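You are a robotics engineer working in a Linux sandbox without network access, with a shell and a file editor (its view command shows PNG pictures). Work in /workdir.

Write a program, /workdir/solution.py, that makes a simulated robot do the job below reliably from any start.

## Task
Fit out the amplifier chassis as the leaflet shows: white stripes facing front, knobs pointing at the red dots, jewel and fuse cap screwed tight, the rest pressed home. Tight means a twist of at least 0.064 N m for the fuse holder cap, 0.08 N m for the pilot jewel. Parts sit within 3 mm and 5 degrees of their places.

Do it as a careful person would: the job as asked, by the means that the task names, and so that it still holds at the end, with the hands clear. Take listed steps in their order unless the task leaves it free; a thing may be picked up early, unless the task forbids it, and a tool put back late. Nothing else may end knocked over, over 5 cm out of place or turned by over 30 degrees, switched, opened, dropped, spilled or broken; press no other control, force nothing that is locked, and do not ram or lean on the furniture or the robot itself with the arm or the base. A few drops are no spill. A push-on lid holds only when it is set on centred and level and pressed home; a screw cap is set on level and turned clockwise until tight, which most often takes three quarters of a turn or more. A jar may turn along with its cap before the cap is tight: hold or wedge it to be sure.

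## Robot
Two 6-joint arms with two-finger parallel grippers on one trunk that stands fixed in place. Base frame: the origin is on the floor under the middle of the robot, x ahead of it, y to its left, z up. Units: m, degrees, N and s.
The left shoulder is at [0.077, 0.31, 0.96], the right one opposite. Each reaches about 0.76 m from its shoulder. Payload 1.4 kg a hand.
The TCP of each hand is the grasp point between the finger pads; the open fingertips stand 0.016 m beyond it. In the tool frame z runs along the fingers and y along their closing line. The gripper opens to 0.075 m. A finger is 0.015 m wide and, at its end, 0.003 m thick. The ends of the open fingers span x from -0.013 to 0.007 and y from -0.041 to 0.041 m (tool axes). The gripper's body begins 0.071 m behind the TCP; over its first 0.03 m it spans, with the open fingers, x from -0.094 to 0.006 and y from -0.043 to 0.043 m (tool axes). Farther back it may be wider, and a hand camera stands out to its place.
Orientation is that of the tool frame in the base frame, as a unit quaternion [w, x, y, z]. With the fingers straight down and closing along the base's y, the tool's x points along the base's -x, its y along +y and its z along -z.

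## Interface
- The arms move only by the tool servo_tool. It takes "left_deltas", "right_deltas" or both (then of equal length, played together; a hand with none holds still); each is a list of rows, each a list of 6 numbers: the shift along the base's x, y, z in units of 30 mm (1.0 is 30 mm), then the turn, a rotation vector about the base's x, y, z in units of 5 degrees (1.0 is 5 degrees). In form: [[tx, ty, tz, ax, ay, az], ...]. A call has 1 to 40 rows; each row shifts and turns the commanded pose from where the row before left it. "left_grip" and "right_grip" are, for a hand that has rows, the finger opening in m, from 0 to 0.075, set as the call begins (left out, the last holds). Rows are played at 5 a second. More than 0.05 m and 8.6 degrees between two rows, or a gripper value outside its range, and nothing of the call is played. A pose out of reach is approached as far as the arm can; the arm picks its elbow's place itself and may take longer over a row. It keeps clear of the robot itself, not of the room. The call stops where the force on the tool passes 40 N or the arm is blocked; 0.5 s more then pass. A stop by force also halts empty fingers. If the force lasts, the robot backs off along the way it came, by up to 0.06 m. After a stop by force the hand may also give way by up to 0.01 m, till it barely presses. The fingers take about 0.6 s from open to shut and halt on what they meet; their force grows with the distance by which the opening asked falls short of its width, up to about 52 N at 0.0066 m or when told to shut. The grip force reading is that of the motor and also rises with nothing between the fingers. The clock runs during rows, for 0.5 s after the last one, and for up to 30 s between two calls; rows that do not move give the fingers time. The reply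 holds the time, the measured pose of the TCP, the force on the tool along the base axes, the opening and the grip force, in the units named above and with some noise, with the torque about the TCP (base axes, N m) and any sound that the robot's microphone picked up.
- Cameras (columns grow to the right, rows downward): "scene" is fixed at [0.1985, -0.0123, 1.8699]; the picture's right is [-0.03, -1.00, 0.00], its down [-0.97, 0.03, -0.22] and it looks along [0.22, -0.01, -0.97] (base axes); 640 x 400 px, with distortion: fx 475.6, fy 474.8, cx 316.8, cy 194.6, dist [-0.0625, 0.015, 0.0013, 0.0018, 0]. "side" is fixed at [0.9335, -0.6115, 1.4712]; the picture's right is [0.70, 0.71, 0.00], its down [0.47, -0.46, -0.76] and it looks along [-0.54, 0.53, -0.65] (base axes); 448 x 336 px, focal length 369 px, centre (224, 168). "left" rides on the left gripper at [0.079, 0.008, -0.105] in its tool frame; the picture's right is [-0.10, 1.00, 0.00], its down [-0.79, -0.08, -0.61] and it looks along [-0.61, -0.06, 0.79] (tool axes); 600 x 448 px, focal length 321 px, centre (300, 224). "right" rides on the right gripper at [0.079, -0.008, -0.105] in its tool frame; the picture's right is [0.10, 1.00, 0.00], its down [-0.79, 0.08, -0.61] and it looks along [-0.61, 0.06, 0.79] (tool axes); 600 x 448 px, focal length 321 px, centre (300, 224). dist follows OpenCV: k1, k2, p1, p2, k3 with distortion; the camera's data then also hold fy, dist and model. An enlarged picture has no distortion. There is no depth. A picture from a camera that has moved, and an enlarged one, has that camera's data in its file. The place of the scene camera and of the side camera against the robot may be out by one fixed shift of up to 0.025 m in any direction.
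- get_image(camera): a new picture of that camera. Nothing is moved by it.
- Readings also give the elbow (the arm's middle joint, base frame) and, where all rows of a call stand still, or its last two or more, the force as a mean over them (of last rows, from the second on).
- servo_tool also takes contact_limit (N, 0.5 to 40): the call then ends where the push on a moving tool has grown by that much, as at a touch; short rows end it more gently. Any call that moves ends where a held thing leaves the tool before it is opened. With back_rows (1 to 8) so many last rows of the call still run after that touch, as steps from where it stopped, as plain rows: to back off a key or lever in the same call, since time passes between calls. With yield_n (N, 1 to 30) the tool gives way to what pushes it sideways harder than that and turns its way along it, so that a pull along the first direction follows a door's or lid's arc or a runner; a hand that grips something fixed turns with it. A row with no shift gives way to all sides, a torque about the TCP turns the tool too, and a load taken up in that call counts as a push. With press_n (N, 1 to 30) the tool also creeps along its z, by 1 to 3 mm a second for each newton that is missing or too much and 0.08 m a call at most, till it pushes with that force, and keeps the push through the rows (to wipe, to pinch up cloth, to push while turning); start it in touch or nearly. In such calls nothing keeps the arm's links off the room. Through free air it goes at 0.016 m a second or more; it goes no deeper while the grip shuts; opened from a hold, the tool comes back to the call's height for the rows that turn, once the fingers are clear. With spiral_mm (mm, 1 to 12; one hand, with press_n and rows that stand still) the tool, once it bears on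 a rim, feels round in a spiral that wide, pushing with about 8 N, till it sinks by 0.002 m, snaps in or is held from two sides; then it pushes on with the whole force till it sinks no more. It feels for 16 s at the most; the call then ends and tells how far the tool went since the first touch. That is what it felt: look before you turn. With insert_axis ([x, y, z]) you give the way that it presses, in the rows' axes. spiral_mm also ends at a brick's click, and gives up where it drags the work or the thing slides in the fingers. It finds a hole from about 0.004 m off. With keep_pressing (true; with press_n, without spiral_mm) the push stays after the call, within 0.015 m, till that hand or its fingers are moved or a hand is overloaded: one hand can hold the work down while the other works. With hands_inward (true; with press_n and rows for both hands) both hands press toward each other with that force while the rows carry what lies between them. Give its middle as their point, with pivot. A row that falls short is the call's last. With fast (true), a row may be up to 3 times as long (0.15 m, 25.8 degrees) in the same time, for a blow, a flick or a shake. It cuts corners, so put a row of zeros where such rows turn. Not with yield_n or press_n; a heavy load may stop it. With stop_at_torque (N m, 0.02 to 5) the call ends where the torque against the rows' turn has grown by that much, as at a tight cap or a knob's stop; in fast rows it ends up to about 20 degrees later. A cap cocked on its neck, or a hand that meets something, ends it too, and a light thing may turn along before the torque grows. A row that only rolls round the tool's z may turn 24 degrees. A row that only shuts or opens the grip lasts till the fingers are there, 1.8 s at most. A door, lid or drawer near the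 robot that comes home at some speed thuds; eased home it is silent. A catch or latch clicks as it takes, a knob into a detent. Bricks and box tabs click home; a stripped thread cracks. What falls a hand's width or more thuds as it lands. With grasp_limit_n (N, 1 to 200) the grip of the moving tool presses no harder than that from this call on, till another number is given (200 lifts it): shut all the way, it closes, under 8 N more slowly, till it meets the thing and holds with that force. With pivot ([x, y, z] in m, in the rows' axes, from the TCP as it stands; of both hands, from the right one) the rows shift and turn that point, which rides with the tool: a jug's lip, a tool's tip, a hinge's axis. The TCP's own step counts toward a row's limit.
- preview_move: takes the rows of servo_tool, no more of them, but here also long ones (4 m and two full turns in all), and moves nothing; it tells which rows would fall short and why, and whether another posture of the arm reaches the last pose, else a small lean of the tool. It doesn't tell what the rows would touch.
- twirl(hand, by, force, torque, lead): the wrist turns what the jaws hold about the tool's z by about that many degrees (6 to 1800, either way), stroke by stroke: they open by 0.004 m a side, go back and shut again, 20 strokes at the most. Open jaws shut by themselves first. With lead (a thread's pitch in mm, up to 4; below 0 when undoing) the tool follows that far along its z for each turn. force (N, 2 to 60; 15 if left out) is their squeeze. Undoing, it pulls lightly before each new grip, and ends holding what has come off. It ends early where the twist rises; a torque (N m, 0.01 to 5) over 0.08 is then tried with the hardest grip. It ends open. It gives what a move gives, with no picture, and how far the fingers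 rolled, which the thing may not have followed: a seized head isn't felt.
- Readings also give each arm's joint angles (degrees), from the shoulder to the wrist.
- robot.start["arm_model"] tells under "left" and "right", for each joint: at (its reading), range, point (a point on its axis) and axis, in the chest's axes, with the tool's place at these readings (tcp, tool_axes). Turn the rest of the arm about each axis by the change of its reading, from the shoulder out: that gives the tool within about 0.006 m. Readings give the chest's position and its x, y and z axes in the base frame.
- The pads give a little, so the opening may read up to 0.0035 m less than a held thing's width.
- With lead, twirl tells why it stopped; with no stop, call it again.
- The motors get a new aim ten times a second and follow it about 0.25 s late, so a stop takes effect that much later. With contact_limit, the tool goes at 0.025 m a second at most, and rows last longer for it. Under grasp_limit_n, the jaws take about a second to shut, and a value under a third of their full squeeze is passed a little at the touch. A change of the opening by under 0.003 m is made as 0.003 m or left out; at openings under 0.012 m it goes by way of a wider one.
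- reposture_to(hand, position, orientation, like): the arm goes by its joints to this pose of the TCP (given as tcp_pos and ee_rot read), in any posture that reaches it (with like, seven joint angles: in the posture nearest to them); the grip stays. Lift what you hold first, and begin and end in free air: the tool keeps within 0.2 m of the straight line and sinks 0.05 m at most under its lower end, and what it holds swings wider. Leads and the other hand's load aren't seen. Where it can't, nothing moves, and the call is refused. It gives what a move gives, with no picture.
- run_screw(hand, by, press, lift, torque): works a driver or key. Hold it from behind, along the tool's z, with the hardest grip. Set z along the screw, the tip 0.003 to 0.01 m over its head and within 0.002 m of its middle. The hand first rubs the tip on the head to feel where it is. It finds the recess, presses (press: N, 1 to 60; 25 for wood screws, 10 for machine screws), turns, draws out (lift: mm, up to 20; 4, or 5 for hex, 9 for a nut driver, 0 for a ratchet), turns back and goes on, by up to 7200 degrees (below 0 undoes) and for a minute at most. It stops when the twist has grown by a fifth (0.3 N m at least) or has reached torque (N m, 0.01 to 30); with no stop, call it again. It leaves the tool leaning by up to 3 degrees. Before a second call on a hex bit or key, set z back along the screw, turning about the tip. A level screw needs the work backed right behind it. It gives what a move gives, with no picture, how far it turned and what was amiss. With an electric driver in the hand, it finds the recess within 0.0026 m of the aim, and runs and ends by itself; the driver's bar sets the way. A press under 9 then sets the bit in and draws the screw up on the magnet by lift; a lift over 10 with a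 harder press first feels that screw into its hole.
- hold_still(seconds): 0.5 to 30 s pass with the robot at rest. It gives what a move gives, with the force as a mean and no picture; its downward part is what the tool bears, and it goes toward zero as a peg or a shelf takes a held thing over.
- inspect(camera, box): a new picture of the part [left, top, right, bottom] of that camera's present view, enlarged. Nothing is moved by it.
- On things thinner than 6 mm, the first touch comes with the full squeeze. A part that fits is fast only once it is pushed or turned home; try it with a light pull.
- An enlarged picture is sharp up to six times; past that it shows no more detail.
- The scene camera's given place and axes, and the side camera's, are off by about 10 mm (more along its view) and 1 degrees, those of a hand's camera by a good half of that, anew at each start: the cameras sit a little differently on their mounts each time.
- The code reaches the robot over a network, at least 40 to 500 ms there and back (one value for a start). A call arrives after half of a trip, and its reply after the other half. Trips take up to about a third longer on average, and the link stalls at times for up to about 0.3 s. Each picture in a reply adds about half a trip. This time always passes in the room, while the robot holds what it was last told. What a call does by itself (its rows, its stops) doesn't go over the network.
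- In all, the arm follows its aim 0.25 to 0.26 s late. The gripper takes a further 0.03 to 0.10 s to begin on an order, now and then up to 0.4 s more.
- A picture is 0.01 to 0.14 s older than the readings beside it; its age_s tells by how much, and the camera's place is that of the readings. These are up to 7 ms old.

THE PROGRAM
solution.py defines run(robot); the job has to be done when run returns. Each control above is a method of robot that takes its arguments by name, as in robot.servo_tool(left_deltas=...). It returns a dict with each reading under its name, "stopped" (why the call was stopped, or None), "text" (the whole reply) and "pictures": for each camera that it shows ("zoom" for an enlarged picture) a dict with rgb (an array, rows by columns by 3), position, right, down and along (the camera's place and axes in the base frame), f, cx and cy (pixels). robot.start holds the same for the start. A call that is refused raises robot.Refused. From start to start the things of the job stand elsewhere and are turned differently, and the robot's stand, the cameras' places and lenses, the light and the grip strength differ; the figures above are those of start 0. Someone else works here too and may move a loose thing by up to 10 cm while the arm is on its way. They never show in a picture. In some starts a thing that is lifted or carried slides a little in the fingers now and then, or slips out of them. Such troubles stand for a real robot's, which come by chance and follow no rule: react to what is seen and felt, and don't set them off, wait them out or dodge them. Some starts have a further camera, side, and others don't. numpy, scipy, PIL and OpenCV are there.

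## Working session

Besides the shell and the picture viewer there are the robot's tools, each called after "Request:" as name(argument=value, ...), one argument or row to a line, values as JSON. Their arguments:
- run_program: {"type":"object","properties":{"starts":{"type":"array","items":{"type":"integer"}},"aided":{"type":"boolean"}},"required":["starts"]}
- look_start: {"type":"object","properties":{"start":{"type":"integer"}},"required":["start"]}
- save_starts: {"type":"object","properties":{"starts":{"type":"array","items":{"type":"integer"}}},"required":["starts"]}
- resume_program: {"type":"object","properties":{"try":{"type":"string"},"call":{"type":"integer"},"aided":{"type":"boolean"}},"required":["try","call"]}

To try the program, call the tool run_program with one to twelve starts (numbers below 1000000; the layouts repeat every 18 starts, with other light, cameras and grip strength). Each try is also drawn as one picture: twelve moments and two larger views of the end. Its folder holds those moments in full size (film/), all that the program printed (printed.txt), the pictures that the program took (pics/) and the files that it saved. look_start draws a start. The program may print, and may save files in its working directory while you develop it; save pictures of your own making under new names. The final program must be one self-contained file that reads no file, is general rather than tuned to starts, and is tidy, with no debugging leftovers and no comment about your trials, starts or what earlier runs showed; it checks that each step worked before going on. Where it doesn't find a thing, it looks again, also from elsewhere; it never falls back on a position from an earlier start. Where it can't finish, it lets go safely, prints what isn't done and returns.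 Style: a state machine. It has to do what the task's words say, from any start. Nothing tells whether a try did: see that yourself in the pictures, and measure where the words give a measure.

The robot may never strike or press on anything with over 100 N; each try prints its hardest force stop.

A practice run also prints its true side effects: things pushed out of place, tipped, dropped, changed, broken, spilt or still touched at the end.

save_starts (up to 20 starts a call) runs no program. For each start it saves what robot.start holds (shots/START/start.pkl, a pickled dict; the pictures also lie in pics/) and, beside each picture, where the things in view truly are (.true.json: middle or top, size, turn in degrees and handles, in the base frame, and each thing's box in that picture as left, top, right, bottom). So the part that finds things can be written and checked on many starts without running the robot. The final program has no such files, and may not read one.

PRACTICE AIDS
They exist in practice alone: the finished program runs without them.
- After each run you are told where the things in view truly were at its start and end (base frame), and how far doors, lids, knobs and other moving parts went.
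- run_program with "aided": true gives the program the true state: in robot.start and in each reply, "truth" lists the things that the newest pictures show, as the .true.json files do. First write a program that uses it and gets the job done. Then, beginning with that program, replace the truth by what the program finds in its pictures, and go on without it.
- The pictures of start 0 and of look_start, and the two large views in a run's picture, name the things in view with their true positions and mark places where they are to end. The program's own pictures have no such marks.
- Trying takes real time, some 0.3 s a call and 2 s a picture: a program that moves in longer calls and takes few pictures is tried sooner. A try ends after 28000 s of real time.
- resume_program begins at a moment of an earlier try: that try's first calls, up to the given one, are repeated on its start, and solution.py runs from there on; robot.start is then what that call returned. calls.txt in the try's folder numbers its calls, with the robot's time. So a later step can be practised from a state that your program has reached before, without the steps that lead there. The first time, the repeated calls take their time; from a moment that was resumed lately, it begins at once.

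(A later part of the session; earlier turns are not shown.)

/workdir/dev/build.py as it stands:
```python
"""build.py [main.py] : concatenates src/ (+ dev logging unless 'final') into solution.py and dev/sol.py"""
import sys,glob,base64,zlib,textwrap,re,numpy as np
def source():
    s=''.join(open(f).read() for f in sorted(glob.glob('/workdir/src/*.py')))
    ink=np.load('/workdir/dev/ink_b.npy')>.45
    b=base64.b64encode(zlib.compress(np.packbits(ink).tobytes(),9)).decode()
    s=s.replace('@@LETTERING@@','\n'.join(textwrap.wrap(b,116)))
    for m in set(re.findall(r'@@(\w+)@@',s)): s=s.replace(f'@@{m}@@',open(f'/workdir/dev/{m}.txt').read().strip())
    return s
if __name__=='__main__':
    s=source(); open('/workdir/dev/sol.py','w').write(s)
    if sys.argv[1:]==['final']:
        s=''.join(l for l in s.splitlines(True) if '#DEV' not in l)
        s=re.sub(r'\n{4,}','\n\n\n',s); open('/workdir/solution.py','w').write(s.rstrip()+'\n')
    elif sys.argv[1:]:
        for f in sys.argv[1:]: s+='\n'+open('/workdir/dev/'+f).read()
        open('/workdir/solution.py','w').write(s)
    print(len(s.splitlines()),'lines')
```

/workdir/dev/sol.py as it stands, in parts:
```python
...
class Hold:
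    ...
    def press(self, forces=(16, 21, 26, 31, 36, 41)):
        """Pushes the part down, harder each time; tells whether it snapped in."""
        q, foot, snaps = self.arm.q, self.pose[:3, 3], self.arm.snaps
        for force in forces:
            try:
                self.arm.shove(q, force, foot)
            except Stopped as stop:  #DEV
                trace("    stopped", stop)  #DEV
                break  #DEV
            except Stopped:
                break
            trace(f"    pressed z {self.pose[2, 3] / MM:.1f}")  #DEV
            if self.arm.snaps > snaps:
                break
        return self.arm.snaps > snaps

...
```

View /workdir/runs/041_start153/film.png

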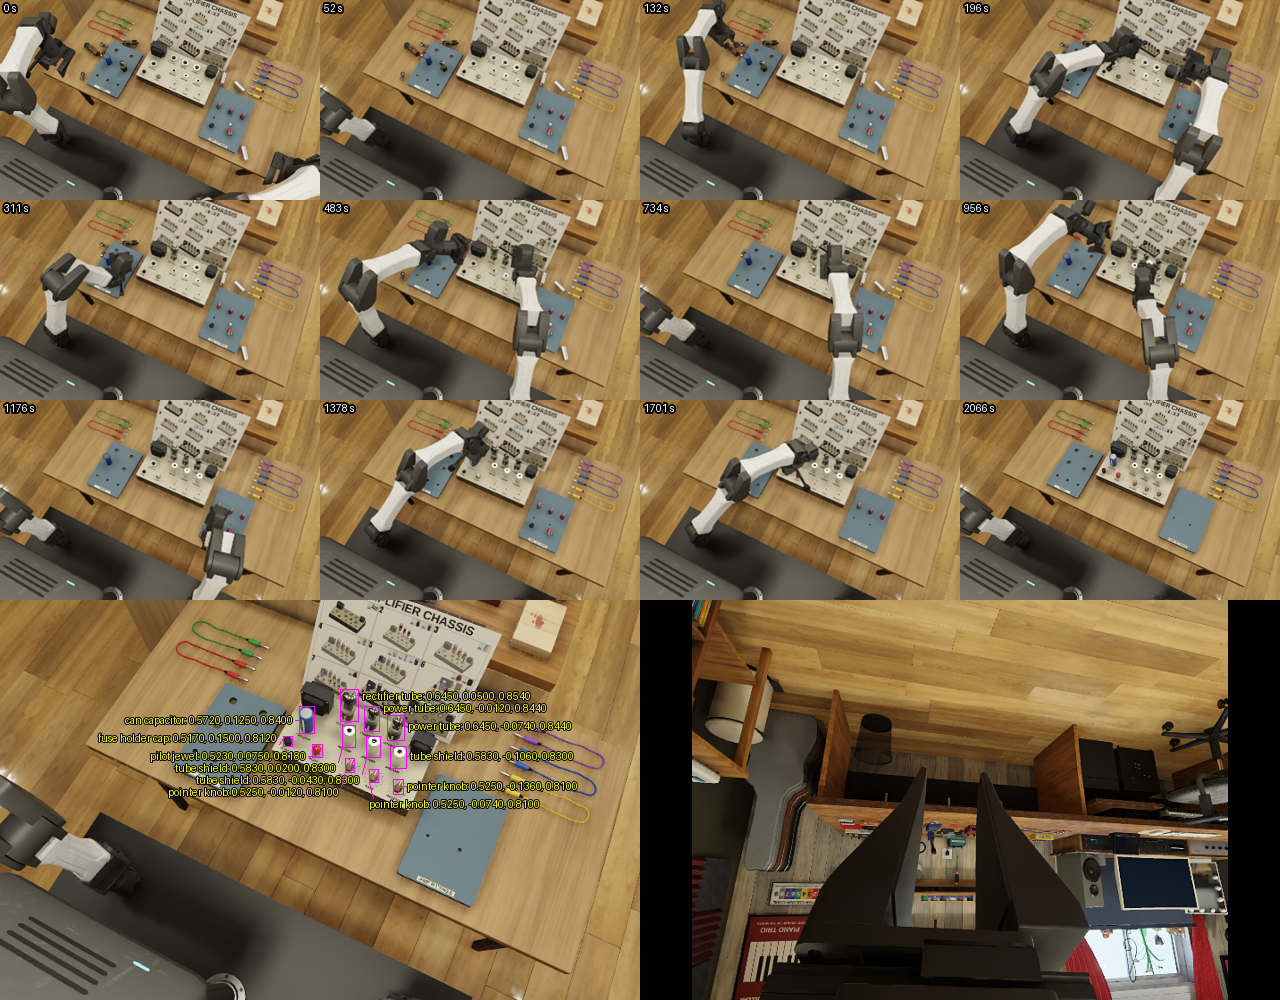

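```bash
cd /workdir; cd runs; ls 041_start153/pics | grep png | awk -F_ '$1>690 && $1<860' | tr '\n' ' ' | cut -c1-1200; echo; awk '$1>700 && $1<840 {printf "%s:%s:%s(%.1f) ", $1,$2,substr($4,1,3),$2-p} {p=$2}' 041_start153/calls.txt | cut -c1-3500
```

```text
691_zoom.png 692_zoom.png 693_zoom.png 695_zoom.png 704_zoom.png 705_zoom.png 706_zoom.png 719_zoom.png 720_zoom.png 730_zoom.png 731_zoom.png 732_zoom.png 733_zoom.png 734_zoom.png 735_zoom.png 736_zoom.png 737_zoom.png 739_zoom.png 749_zoom.png 750_zoom.png 751_zoom.png 767_zoom.png 768_zoom.png 770_zoom.png 771_zoom.png 780_zoom.png 781_zoom.png 796_zoom.png 797_zoom.png 800_zoom.png 801_zoom.png 802_zoom.png 803_zoom.png 804_zoom.png 805_zoom.png 806_zoom.png 807_zoom.png 809_zoom.png 818_zoom.png 820_zoom.png 821_zoom.png 837_zoom.png 838_zoom.png 842_zoom.png 843_zoom.png 858_zoom.png 859_zoom.png 

701:1199.3:ser(7.6) 702:1207.0:ser(7.7) 703:1214.7:ser(7.7) 704:1216.1:ser(1.4) 705:1217.3:ser(1.2) 706:1218.7:ser(1.4) 707:1220.2:ser(1.5) 708:1221.4:ser(1.2) 709:1223.0:ser(1.6) 710:1224.4:ser(1.4) 711:1225.8:ser(1.4) 712:1226.2:ins(0.4) 713:1226.7:ins(0.5) 714:1228.5:ser(1.8) 715:1228.8:ins(0.3) 716:1229.3:ins(0.5) 717:1230.9:ser(1.6) 718:1232.1:ser(1.2) 719:1233.3:ser(1.2) 720:1234.5:ser(1.2) 721:1242.2:ser(7.7) 722:1243.7:ser(1.5) 723:1245.0:ser(1.3) 724:1245.3:ins(0.3) 725:1245.9:ins(0.6) 726:1247.6:ser(1.7) 727:1249.0:ser(1.4) 728:1255.5:ser(6.5) 729:1256.7:rep(1.2) 730:1261.3:ser(4.6) 731:1262.6:ser(1.3) 732:1263.9:ser(1.3) 733:1265.1:ser(1.2) 734:1266.3:ser(1.2) 735:1267.7:ser(1.4) 736:1270.0:ser(2.3) 737:1271.2:ser(1.2) 738:1272.6:ser(1.4) 739:1275.8:ser(3.2) 740:1276.1:ins(0.3) 741:1276.7:ins(0.6) 742:1281.2:ser(4.5) 743:1282.3:rep(1.1) 744:1282.7:ins(0.4) 745:1283.1:ins(0.4) 746:1283.6:ins(0.5) 747:1284.0:ins(0.4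) 748:1284.5:ins(0.5) 749:1285.0:ins(0.5) 750:1285.4:ins(0.4) 751:1287.2:ins(1.8) 752:1291.6:ser(4.4) 753:1292.0:ins(0.4) 754:1293.6:ser(1.6) 755:1294.8:ser(1.2) 756:1296.1:ser(1.3) 757:1297.3:ser(1.2) 758:1298.7:ser(1.4) 759:1300.1:ser(1.4) 760:1302.5:ser(2.4) 761:1307.4:ser(4.9) 762:1307.7:ins(0.3) 763:1308.3:ins(0.6) 764:1308.8:ins(0.5) 765:1310.4:ser(1.6) 766:1311.6:ser(1.2) 767:1312.8:ser(1.2) 768:1314.1:ser(1.3) 769:1321.7:ser(7.6) 770:1323.2:ser(1.5) 771:1324.7:ser(1.5) 772:1326.1:ser(1.4) 773:1327.4:ser(1.3) 774:1328.8:ser(1.4) 775:1330.2:ser(1.4) 776:1331.4:ser(1.2) 777:1333.0:ser(1.6) 778:1334.5:ser(1.5) 779:1335.9:ser(1.4) 780:1336.2:ins(0.3) 781:1336.8:ins(0.6) 782:1338.4:ser(1.6) 783:1339.9:ser(1.5) 784:1341.8:ser(1.9) 785:1342.0:ins(0.2) 786:1342.6:ins(0.6) 787:1347.6:ser(5.0) 788:1348.7:rep(1.1) 789:1350.9:ser(2.2) 790:1352.1:ser(1.2) 791:1353.3:ser(1.2) 792:1354.5:ser(1.2) 793:1355.9:ser(1.4) 794:1357.0:ser(1.1) 795:1358.0:ser(1.0) 796:1359.5:ser(1.5) 797:1361.1:ser(1.6) 798:1362.3:ser(1.2) 799:1363.8:ser(1.5) 800:1365.6:ser(1.8) 801:1366.0:ins(0.4) 802:1366.5:ins(0.5) 803:1368.7:ser(2.2) 804:1370.0:ser(1.3) 805:1371.2:ser(1.2) 806:1372.5:ser(1.3) 807:1373.8:ser(1.3) 808:1374.8:ser(1.0) 809:1375.8:ser(1.0) 810:1377.8:ser(2.0) 811:1378.8:ser(1.0) 812:1379.8:ser(1.0) 813:1380.1:ins(0.3) 814:1381.5:ser(1.4) 815:1383.7:ser(2.2) 816:1386.0:ser(2.3) 817:1388.3:ser(2.3) 818:1390.6:ser(2.3) 819:1392.1:ser(1.5) 820:1393.5:ser(1.4) 821:1395.6:ser(2.1) 822:1395.9:ins(0.3) 823:1396.5:ins(0.6) 824:1398.8:ser(2.3) 825:1400.0:ser(1.2) 826:1401.3:ser(1.3) 827:1402.6:ser(1.3) 828:1403.8:ser(1.2) 829:1405.2:ser(1.4) 830:1406.2:ser(1.0) 831:1407.2:ser(1.0) 832:1407.5:ins(0.3) 833:1409.0:ser(1.5) 834:1410.2:ser(1.2) 835:1411.6:ser(1.4) 836:1413.0:ser(1.4) 837:1415.0:ser(2.0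) 838:1415.4:ins(0.4) 839:1415.9:ins(0.5) 
```

```bash
cd /workdir/runs && for d in 039_*; do echo "$d: $(awk '/^== /{k=($0 ~ /capacitor/)} k && (/^!!/ || /pressed z/ || /pull rise/ || /angle/ || /held off/|| /snap/)' $d/trace.txt | sed -e 's/    pressed z/p/' | tr '\n' ';' | tr -s ' ' | cut -c1-300)"; done; cat ../dev/log.py | head -60
```

```text
039_start136:  angle -22.1; angle -0.2; held off 0.2;p 1.6; >>> # 983 ['heard: snap'];p -1.6; angle 0.8;
039_start137:  angle -20.3; angle -0.5; held off -1.7;p 2.9;p 2.5; >>> # 981 ['heard: snap'];p -1.0; angle -1.9;
039_start138:  angle -22.9; angle 0.8; held off -3.1;p 2.3;p 1.8;p -1.1; >>> # 785 ['heard: snap'];p -0.3; angle -2.2;
039_start139:  angle -20.6; angle -1.2; held off -1.9;p 3.2;p 1.3; >>> # 825 ['heard: snap'];p -2.0; angle -1.8;
039_start140:  angle -22.7; angle -1.6; held off -1.5;p 1.4;p 0.9; >>> # 882 ['heard: snap'];p -3.2; angle -0.6;
039_start141: !! Stopped stopped in row 3 (left hand): the held thing left the tool; the commanded pose is now the measured one #895 ; angle -30.7; angle -0.3; held off 1.5;p 1.9;p 1.2; >>> # 992 ['heard: snap'];p -2.0; angle -1.4;
039_start142:  angle -22.3; angle -1.6; held off -1.8;p 1.1;p 0.6;p -0.3; >>> # 908 ['heard: snap'];p -4.9; angle -0.7;
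039_start143:  angle -23.6; angle -0.6; held off 0.5;p 4.4;p 3.6;p 3.0; >>> # 931 ['heard: snap'];p -1.2; angle -0.3; held off 0.8;p 1.7;p 2.5;p 2.1;p 1.4; pull rise 1.5; angle -0.5;
039_start144:  angle -23.0; angle -2.7; held off -1.6;p -1.9; >>> # 927 ['heard: snap'];p -4.5; angle -0.1;
039_start145:  angle -34.3; angle 1.2; held off -4.2;p 2.5;p 2.5;p 0.6; >>> # 915 ['heard: snap'];p -1.3; angle -3.8; held off -2.4;p 2.2;p 2.2;p 1.4;p 0.9;p 1.8; pull rise 1.2; angle -2.3;
039_start146:  angle -23.4; angle -0.2; held off -3.0;p 1.1;p 0.4; >>> # 963 ['heard: snap'];p -2.3; angle -2.9; held off -3.6; angle -2.9;
039_start147:  angle -32.7; angle -0.5; held off 0.7;p 4.8;p 3.9;p 3.6; >>> # 889 ['heard: snap'];p -0.7; angle -0.4;
import pickle, time, os, re
np.set_printoptions(precision=4,suppress=True,linewidth=170)
_T=open('trace.txt','w'); _R=open('records.pkl','wb'); ROBOT=None
def trace(*a):
    print(*a,file=_T,flush=True)
class Logged:
    def __init__(s,r): s._r=r; s.start=r.start; s.Refused=r.Refused; s.n=0; s.t=0; s.truth=r.start.get('truth'); s.known={}; s.job=None
    def __getattr__(s,name):
        def f(**k):
            r=getattr(s._r,name)(**k); s.n+=1; s.t=r.get('t',s.t)
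            if name=='inspect':
                s.truth=r.get('truth'); s.known[id(r['pictures']['zoom']['rgb'])]=s.n
            if 'out of reach' in r['text']: trace('   ??? #',s.n,[l for l in r['text'].splitlines() if 'out of reach' in l])
            if 'heard' in r['text']: trace('   >>> #',s.n,[l for l in r['text'].splitlines() if 'heard' in l])
            return r
        return f
def truths():
    yc=round(-ROBOT.job.arms[0].model.base[1,3]/.05+6)*.05
    return [dict(t,p=np.array(t['centre'])-(.585,yc,.798)) for t in ROBOT.truth or []]
def record(name,kind,guess,match,pictures,**more):
    near=None; text=f'  {name} {kind.name}'
    if match:
        m=kind.middle(match.pose); text+=f' {(m/MM).round(1)} ax {match.pose[:3,2].round(2)} e{match.edges:.2f} c{match.colours:.2f} s{match.share:.2f}'
        if guess is not None: text+=f' moved {((m-kind.middle(guess))/MM).round(1)} {length(gap(guess,match.pose)[3:])/DEG:.0f}d'
        ts=[t for t in truths() if t['name']==kind.name]
        if ts:
            near=min(ts,key=lambda t:length(t['p']-m)); text+=f' ERR {((m-near["p"])/MM).round(1)} tilt {np.degrees(np.arccos(match.pose[2,2])):.0f}/{near["tilt"]} yaw {near["yaw"]}'
    else: text+=' none'
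    trace(text)
    pics=[]
    for p in pictures:
        if not hasattr(p,'tag'):
            p.tag=ROBOT.known.get(id(p.view.rgb)) if p.view.rgb.shape[1]<=640 else None
            if p.tag is None: p.tag=f'map{ROBOT.n}.jpg'; cv2.imwrite(p.tag,p.view.rgb[...,::-1],[1,92])
        pics.append(dict(tag=p.tag,focal=p.view.focal,centre=p.view.centre,pose=p.view.pose,white=p.white,balls=p.balls))
    if 'solids' in more: more['solids']=[(s.pose,s.half,s.radius) for s in more['solids']]
    pickle.dump(dict(name=name,kind=kind.name,n=ROBOT.n,guess=guess,match=match and vars(match),pics=pics,truth=near,truths=truths(),**more),_R); _R.flush()
START=int(re.findall(r'start(\d+)',os.getcwd())[-1])
def run(robot):
    global ROBOT
    ROBOT=Logged(robot); job=ROBOT.job=Job(ROBOT)
    only=ONLY.get(START)
    if only is not None: job.bench.sockets=[job.bench.sockets[i] for i in only]
    try: job.run()
    except Exception:
        import traceback; trace(traceback.format_exc()); print(traceback.format_exc()[-400:])
    trace('END',ROBOT.n,ROBOT.t,'cpu',round(time.process_time()))
ONLY={}
```

```bash
cd /workdir; for d in runs/039_start13[6-9]; do echo $d; grep -E "screwed|stopped at" $d/trace.txt | awk '/stopped at/{print prev; print} {prev=$0}' | cut -c1-230 | head -8; done
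```

```text
runs/039_start136
    screwed 1121 M [0.07, 0.0, 0.3] [ 0.8 -0.2 -1. ]
    stopped at -10 stopped in row 3 (left hand): the torque grew by the amount asked; the commanded pose is now the measured one
    screwed 1121 M [-0.03, 0.01, 0.26] [ 1.2 -0.5  0.7]
    stopped at -2 stopped in row 2 (left hand): the torque grew by the amount asked; the commanded pose is now the measured one
runs/039_start137
    screwed 1121 M [-0.08, 0.05, 0.41] [ 4.7  4.8 -1.4]
    stopped at -3 stopped in row 3 (right hand): the torque grew by the amount asked; the commanded pose is now the measured one
    screwed 1120 M [0.01, -0.05, 0.37] [-0.9  0.7  0.1]
    stopped at -0 stopped in row 2 (left hand): the torque grew by the amount asked; the commanded pose is now the measured one
runs/039_start138
    screwed 1121 M [-0.04, 0.08, 0.34] [1.6 3.3 0.1]
    stopped at -1 stopped in row 2 (right hand): the torque grew by the amount asked; the commanded pose is now the measured one
    screwed 1120 M [-0.03, 0.05, 0.24] [-0.9 -0.7  0.8]
    stopped at -1 stopped in row 2 (left hand): the torque grew by the amount asked; the commanded pose is now the measured one
runs/039_start139
    screwed 1121 M [0.05, 0.02, 0.25] [-0.9  0.6 -0.3]
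    stopped at -12 stopped in row 3 (left hand): the torque grew by the amount asked; the commanded pose is now the measured one
    screwed 1121 M [0.08, -0.06, 0.34] [ 2.  -0.5  1.1]
    stopped at -1 stopped in row 2 (left hand): the torque grew by the amount asked; the commanded pose is now the measured one
```

```bash
cd /workdir && ls dev/*.py | tr '\n' ' ' | sed 's/dev\///g'; echo; grep -l -i "fuse" dev/x_*.py; for d in runs/039_start13[6-8]; do awk '/^== /{k=($0 ~ /mains fuse/)} k' $d/trace.txt | grep -v approach | cut -c1-170 | tail -22 | head -20; done | head -64
```

```text
ang.py as0.py as1.py b0.py base0.py build.py cal0.py cal1.py cal2.py ch.py cl.py cmpb.py data.py dr.py dr1.py dr2.py drops.py dropsum.py e1.py e2.py e3.py e4.py e5.py e_1.py e_2.py e_3.py ed.py f0.py f1.py f2.py f3.py f4.py f5.py f6.py f7.py fr0.py fr1.py fr2.py fu.py g0.py g1.py geo0.py geo1.py hs.py jac.py k0.py k1.py kin0.py kn.py kn2.py kn3.py ld.py lint.py ln.py ln2.py ln3.py loc0.py log.py m_cal.py m_cal2.py m_cal3.py m_survey.py mock.py mont.py only.py ortho0.py p0.py p1.py plot.py q1.py re1.py rec.py s0.py scen.py seen.py sh.py sh2.py sh3.py sl.py sol.py sol_old.py st.py st0.py st1.py st2.py st3.py st4.py t0.py t1.py t118.py t118b.py t2.py t3.py tl.py tmpl0.py tmpl1.py tr.py v1.py v2.py v3.py x1.py x10.py x11.py x12.py x13.py x14.py x15.py x2.py x3.py x4.py x5.py x6.py x7.py x8.py x9.py x_base.py x_drift.py x_feel.py x_roll.py 
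  grip 5.3 of 6.2 off [-0.3 -0.6  0.1  0.  -0.1  0. ]
== seat mains fuse #881 t=1234
  vantage 60 0.65
  bearings right 19 [-0.  0. -0. -0.  0.  0.]
  held mains fuse [-70.3 149.4  47.7] ax [ 0.01 -0.    1.  ] e0.49 c0.30 s0.85 moved [-1.7  0.5 -0.5] 1d ERR [-0.3  0.4 -0.3] tilt 0/0 yaw -50.0
    rubbed [0. 0.] [-1.5  0.9 -5.6]
  felt [-1.5  0.9  4.4]
    sink 1.5 N [-1.1  1.1 -2. ]
    sink 1.5 N [-1.3  0.8 -7.6]
    eased [-1.1  0.8 -8.1]
  held mains fuse [-67.7 150.4   7.9] ax [-0.04  0.01  1.  ] e0.40 c0.47 s0.31 moved [ 1.1 -0.1 -0. ] 3d ERR [ 0.3  0.4 -1.1] tilt 3/1 yaw -51.0
== fasten mains fuse #898 t=1260
  stroke 0 of 0 left slant 0 [-0. -0. 40.]
  grip 5.5 of 6.2 off [ 0.2 -0.3 -1.2  0.1  0.2 -0.3]
  shove 12 lean [0. 0.] give [-0.   3.9  2.2  1.2 -3.1 -0.2] room 23
    pressed z -11.8
== inspect mains fuse #909 t=1280
  vantage 65 0.59
  bearings left 21 [-0.  -0.1 -0.   0.   0.  -0. ]
  seated mains fuse [-68.2 150.1   3.7] ax [-0.01  0.01  1.  ] e0.40 c0.20 s0.42 moved [-0.2  0.1 -1.3] 1d ERR [-0.2  1.1 -0.3] tilt 1/0 yaw -51.0
  vantage 60 0.6
  bearings left 19 [-0.1  0.  -0.1 -0.   0.   0. ]
  held mains fuse [-66.3 148.   49.2] ax [0.02 0.   1.  ] e0.35 c-0.00 s0.82 moved [-0.6 -0.4  0.4] 2d ERR [-0.3  0.  -0.8] tilt 1/1 yaw -90.0
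    rubbed [0. 0.] [-0.6 -0.9 -5.1]
  felt [-0.6 -0.9  4.9]
    sink 1.5 N [-1.  -0.5  1.1]
    sink 1.5 N [-0.8 -0.6 -3. ]
    eased [ 0.  -0.1 -1.3]
    sink 4 N [-1.2 -1.  -7.6]
    eased [-0.4 -0.5 -5.9]
  held mains fuse [-69.8 149.   10.5] ax [-0.02  0.    1.  ] e0.61 c0.41 s0.50 moved [-0.8 -0.8 -0. ] 2d ERR [-1.8 -1.  -0.5] tilt 1/1 yaw -90.0
== fasten mains fuse #887 t=1379
  stroke 0 of 0 left slant 0 [-0. -0. 40.]
  grip 5.2 of 6.2 off [ 0.2  0.1 -1.7  0.2  0.  -0. ]
  shove 12 lean [0. 0.] give [-0.   4.1  2.3  1.5 -2.8 -0.2] room 14
    pressed z -12.8
== inspect mains fuse #900 t=1403
  vantage 68 0.59
  bearings left 20 [ 0.   0.1  0.1 -0.  -0.   0. ]
  seated mains fuse [-68.3 149.6   3.7] ax [-0.02 -0.02  1.  ] e0.45 c-0.13 s0.34 moved [-0.3 -0.4 -1.3] 2d ERR [-0.3 -0.4 -0.3] tilt 2/0 yaw -90.0
  seen mains fuse [-133.6 -246.5  -37.6] ax [-0.01  0.02  1.  ] e0.49 c-0.17 s0.67 moved [ 0.1 -0.1 -0.6] 1d ERR [ 1.4  0.5 -0.6] tilt 1/0 yaw -88.0
  grip 5.3 of 6.2 off [ 0.8 -0.4  0.1  0.  -0.1 -0.1]
== seat mains fuse #679 t=1159
  vantage 60 0.6
  bearings left 17 [ 0.  -0.   0.1  0.  -0.   0. ]
  held mains fuse [-67.  147.   48.7] ax [-0.02 -0.01  1.  ] e0.47 c0.05 s0.79 moved [ 0.1 -0.8  0.3] 1d ERR [-1.   0.  -0.3] tilt 1/1 yaw -1.0
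    rubbed [0. 0.] [-0.9  0.1 -5.4]
  felt [-0.9  0.1  4.6]
    sink 1.5 N [-1.3 -0.  -6.3]
    eased [-0.4  0.6 -6.8]
  held mains fuse [-70.3 149.7   9.2] ax [0.02 0.02 1.  ] e0.07 c0.24 s0.45 moved [-0.9 -0.8  0.1] 2d ERR [-2.3 -0.3  0.2] tilt 2/2 yaw 0.0
== fasten mains fuse #695 t=1187
  stroke 0 of 0 left slant 0 [ 0. -0. 40.]
  grip 5.3 of 6.2 off [ 1.1 -0.6 -1.  -0.2 -0.6 -0.2]
  shove 12 lean [0. 0.] give [-0.   4.1  2.3  1.4  3.1  0.1] room 17
    pressed z -12.0
== inspect mains fuse #706 t=1210
  vantage 71 0.58
  bearings left 18 [-0.   0.1 -0.  -0.  -0.   0. ]
  seated mains fuse [-68.2 149.6   3.9] ax [-0.01 -0.02  1.  ] e0.45 c-0.22 s0.33 moved [-0.2 -0.4 -1.1] 1d ERR [-0.2 -0.4 -0.1] tilt 1/0 yaw 0.0
```

```bash
cd /workdir && for d in runs/0[0-3]*; do [ -f $d/trace.txt ] && awk -v d=$d '/^== /{k=($0 ~ /mains fuse/)} k && (/shove/||/snap/) {s=s" "$1$2} END{if(s!="" && s!=" shove12") print d, s}' $d/trace.txt; done | head -20; grep -l -i fuse runs/0[0-2]*/solution.py | head -30 | tr '\n' ' '
```

```text
runs/025_start24  shove16 shove21 shove26 shove31 shove36 shove41 shove16 shove21 shove26 shove31 shove36 shove41 shove16 shove21 shove26 shove31 shove36 shove41
runs/031_start51  shove12 shove12
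runs/034_start106  shove12 shove12
runs/034_start108  shove12 shove12
runs/006_start0/solution.py runs/006_start11/solution.py runs/007_start0/solution.py runs/008_start0/solution.py runs/009_start0/solution.py runs/010_start0/solution.py runs/011_start0/solution.py runs/012_start0/solution.py runs/013_start0/solution.py runs/014_start0/solution.py runs/015_start0/solution.py runs/016_start0/solution.py runs/017_start0/solution.py runs/018_start0/solution.py runs/019_start0/solution.py runs/020_start0/solution.py runs/021_start0/solution.py runs/022_start0/solution.py runs/023_start19/solution.py runs/023_start20/solution.py runs/023_start21/solution.py runs/023_start22/solution.py runs/023_start23/solution.py runs/023_start24/solution.py runs/023_start25/solution.py runs/023_start26/solution.py runs/023_start27/solution.py runs/024_start28/solution.py runs/024_start29/solution.py runs/024_start30/solution.py 
```

```bash
cd /workdir && cp solution.py dev/final_041.py && python3 dev/build.py log.py
```

```text
2637 lines
```

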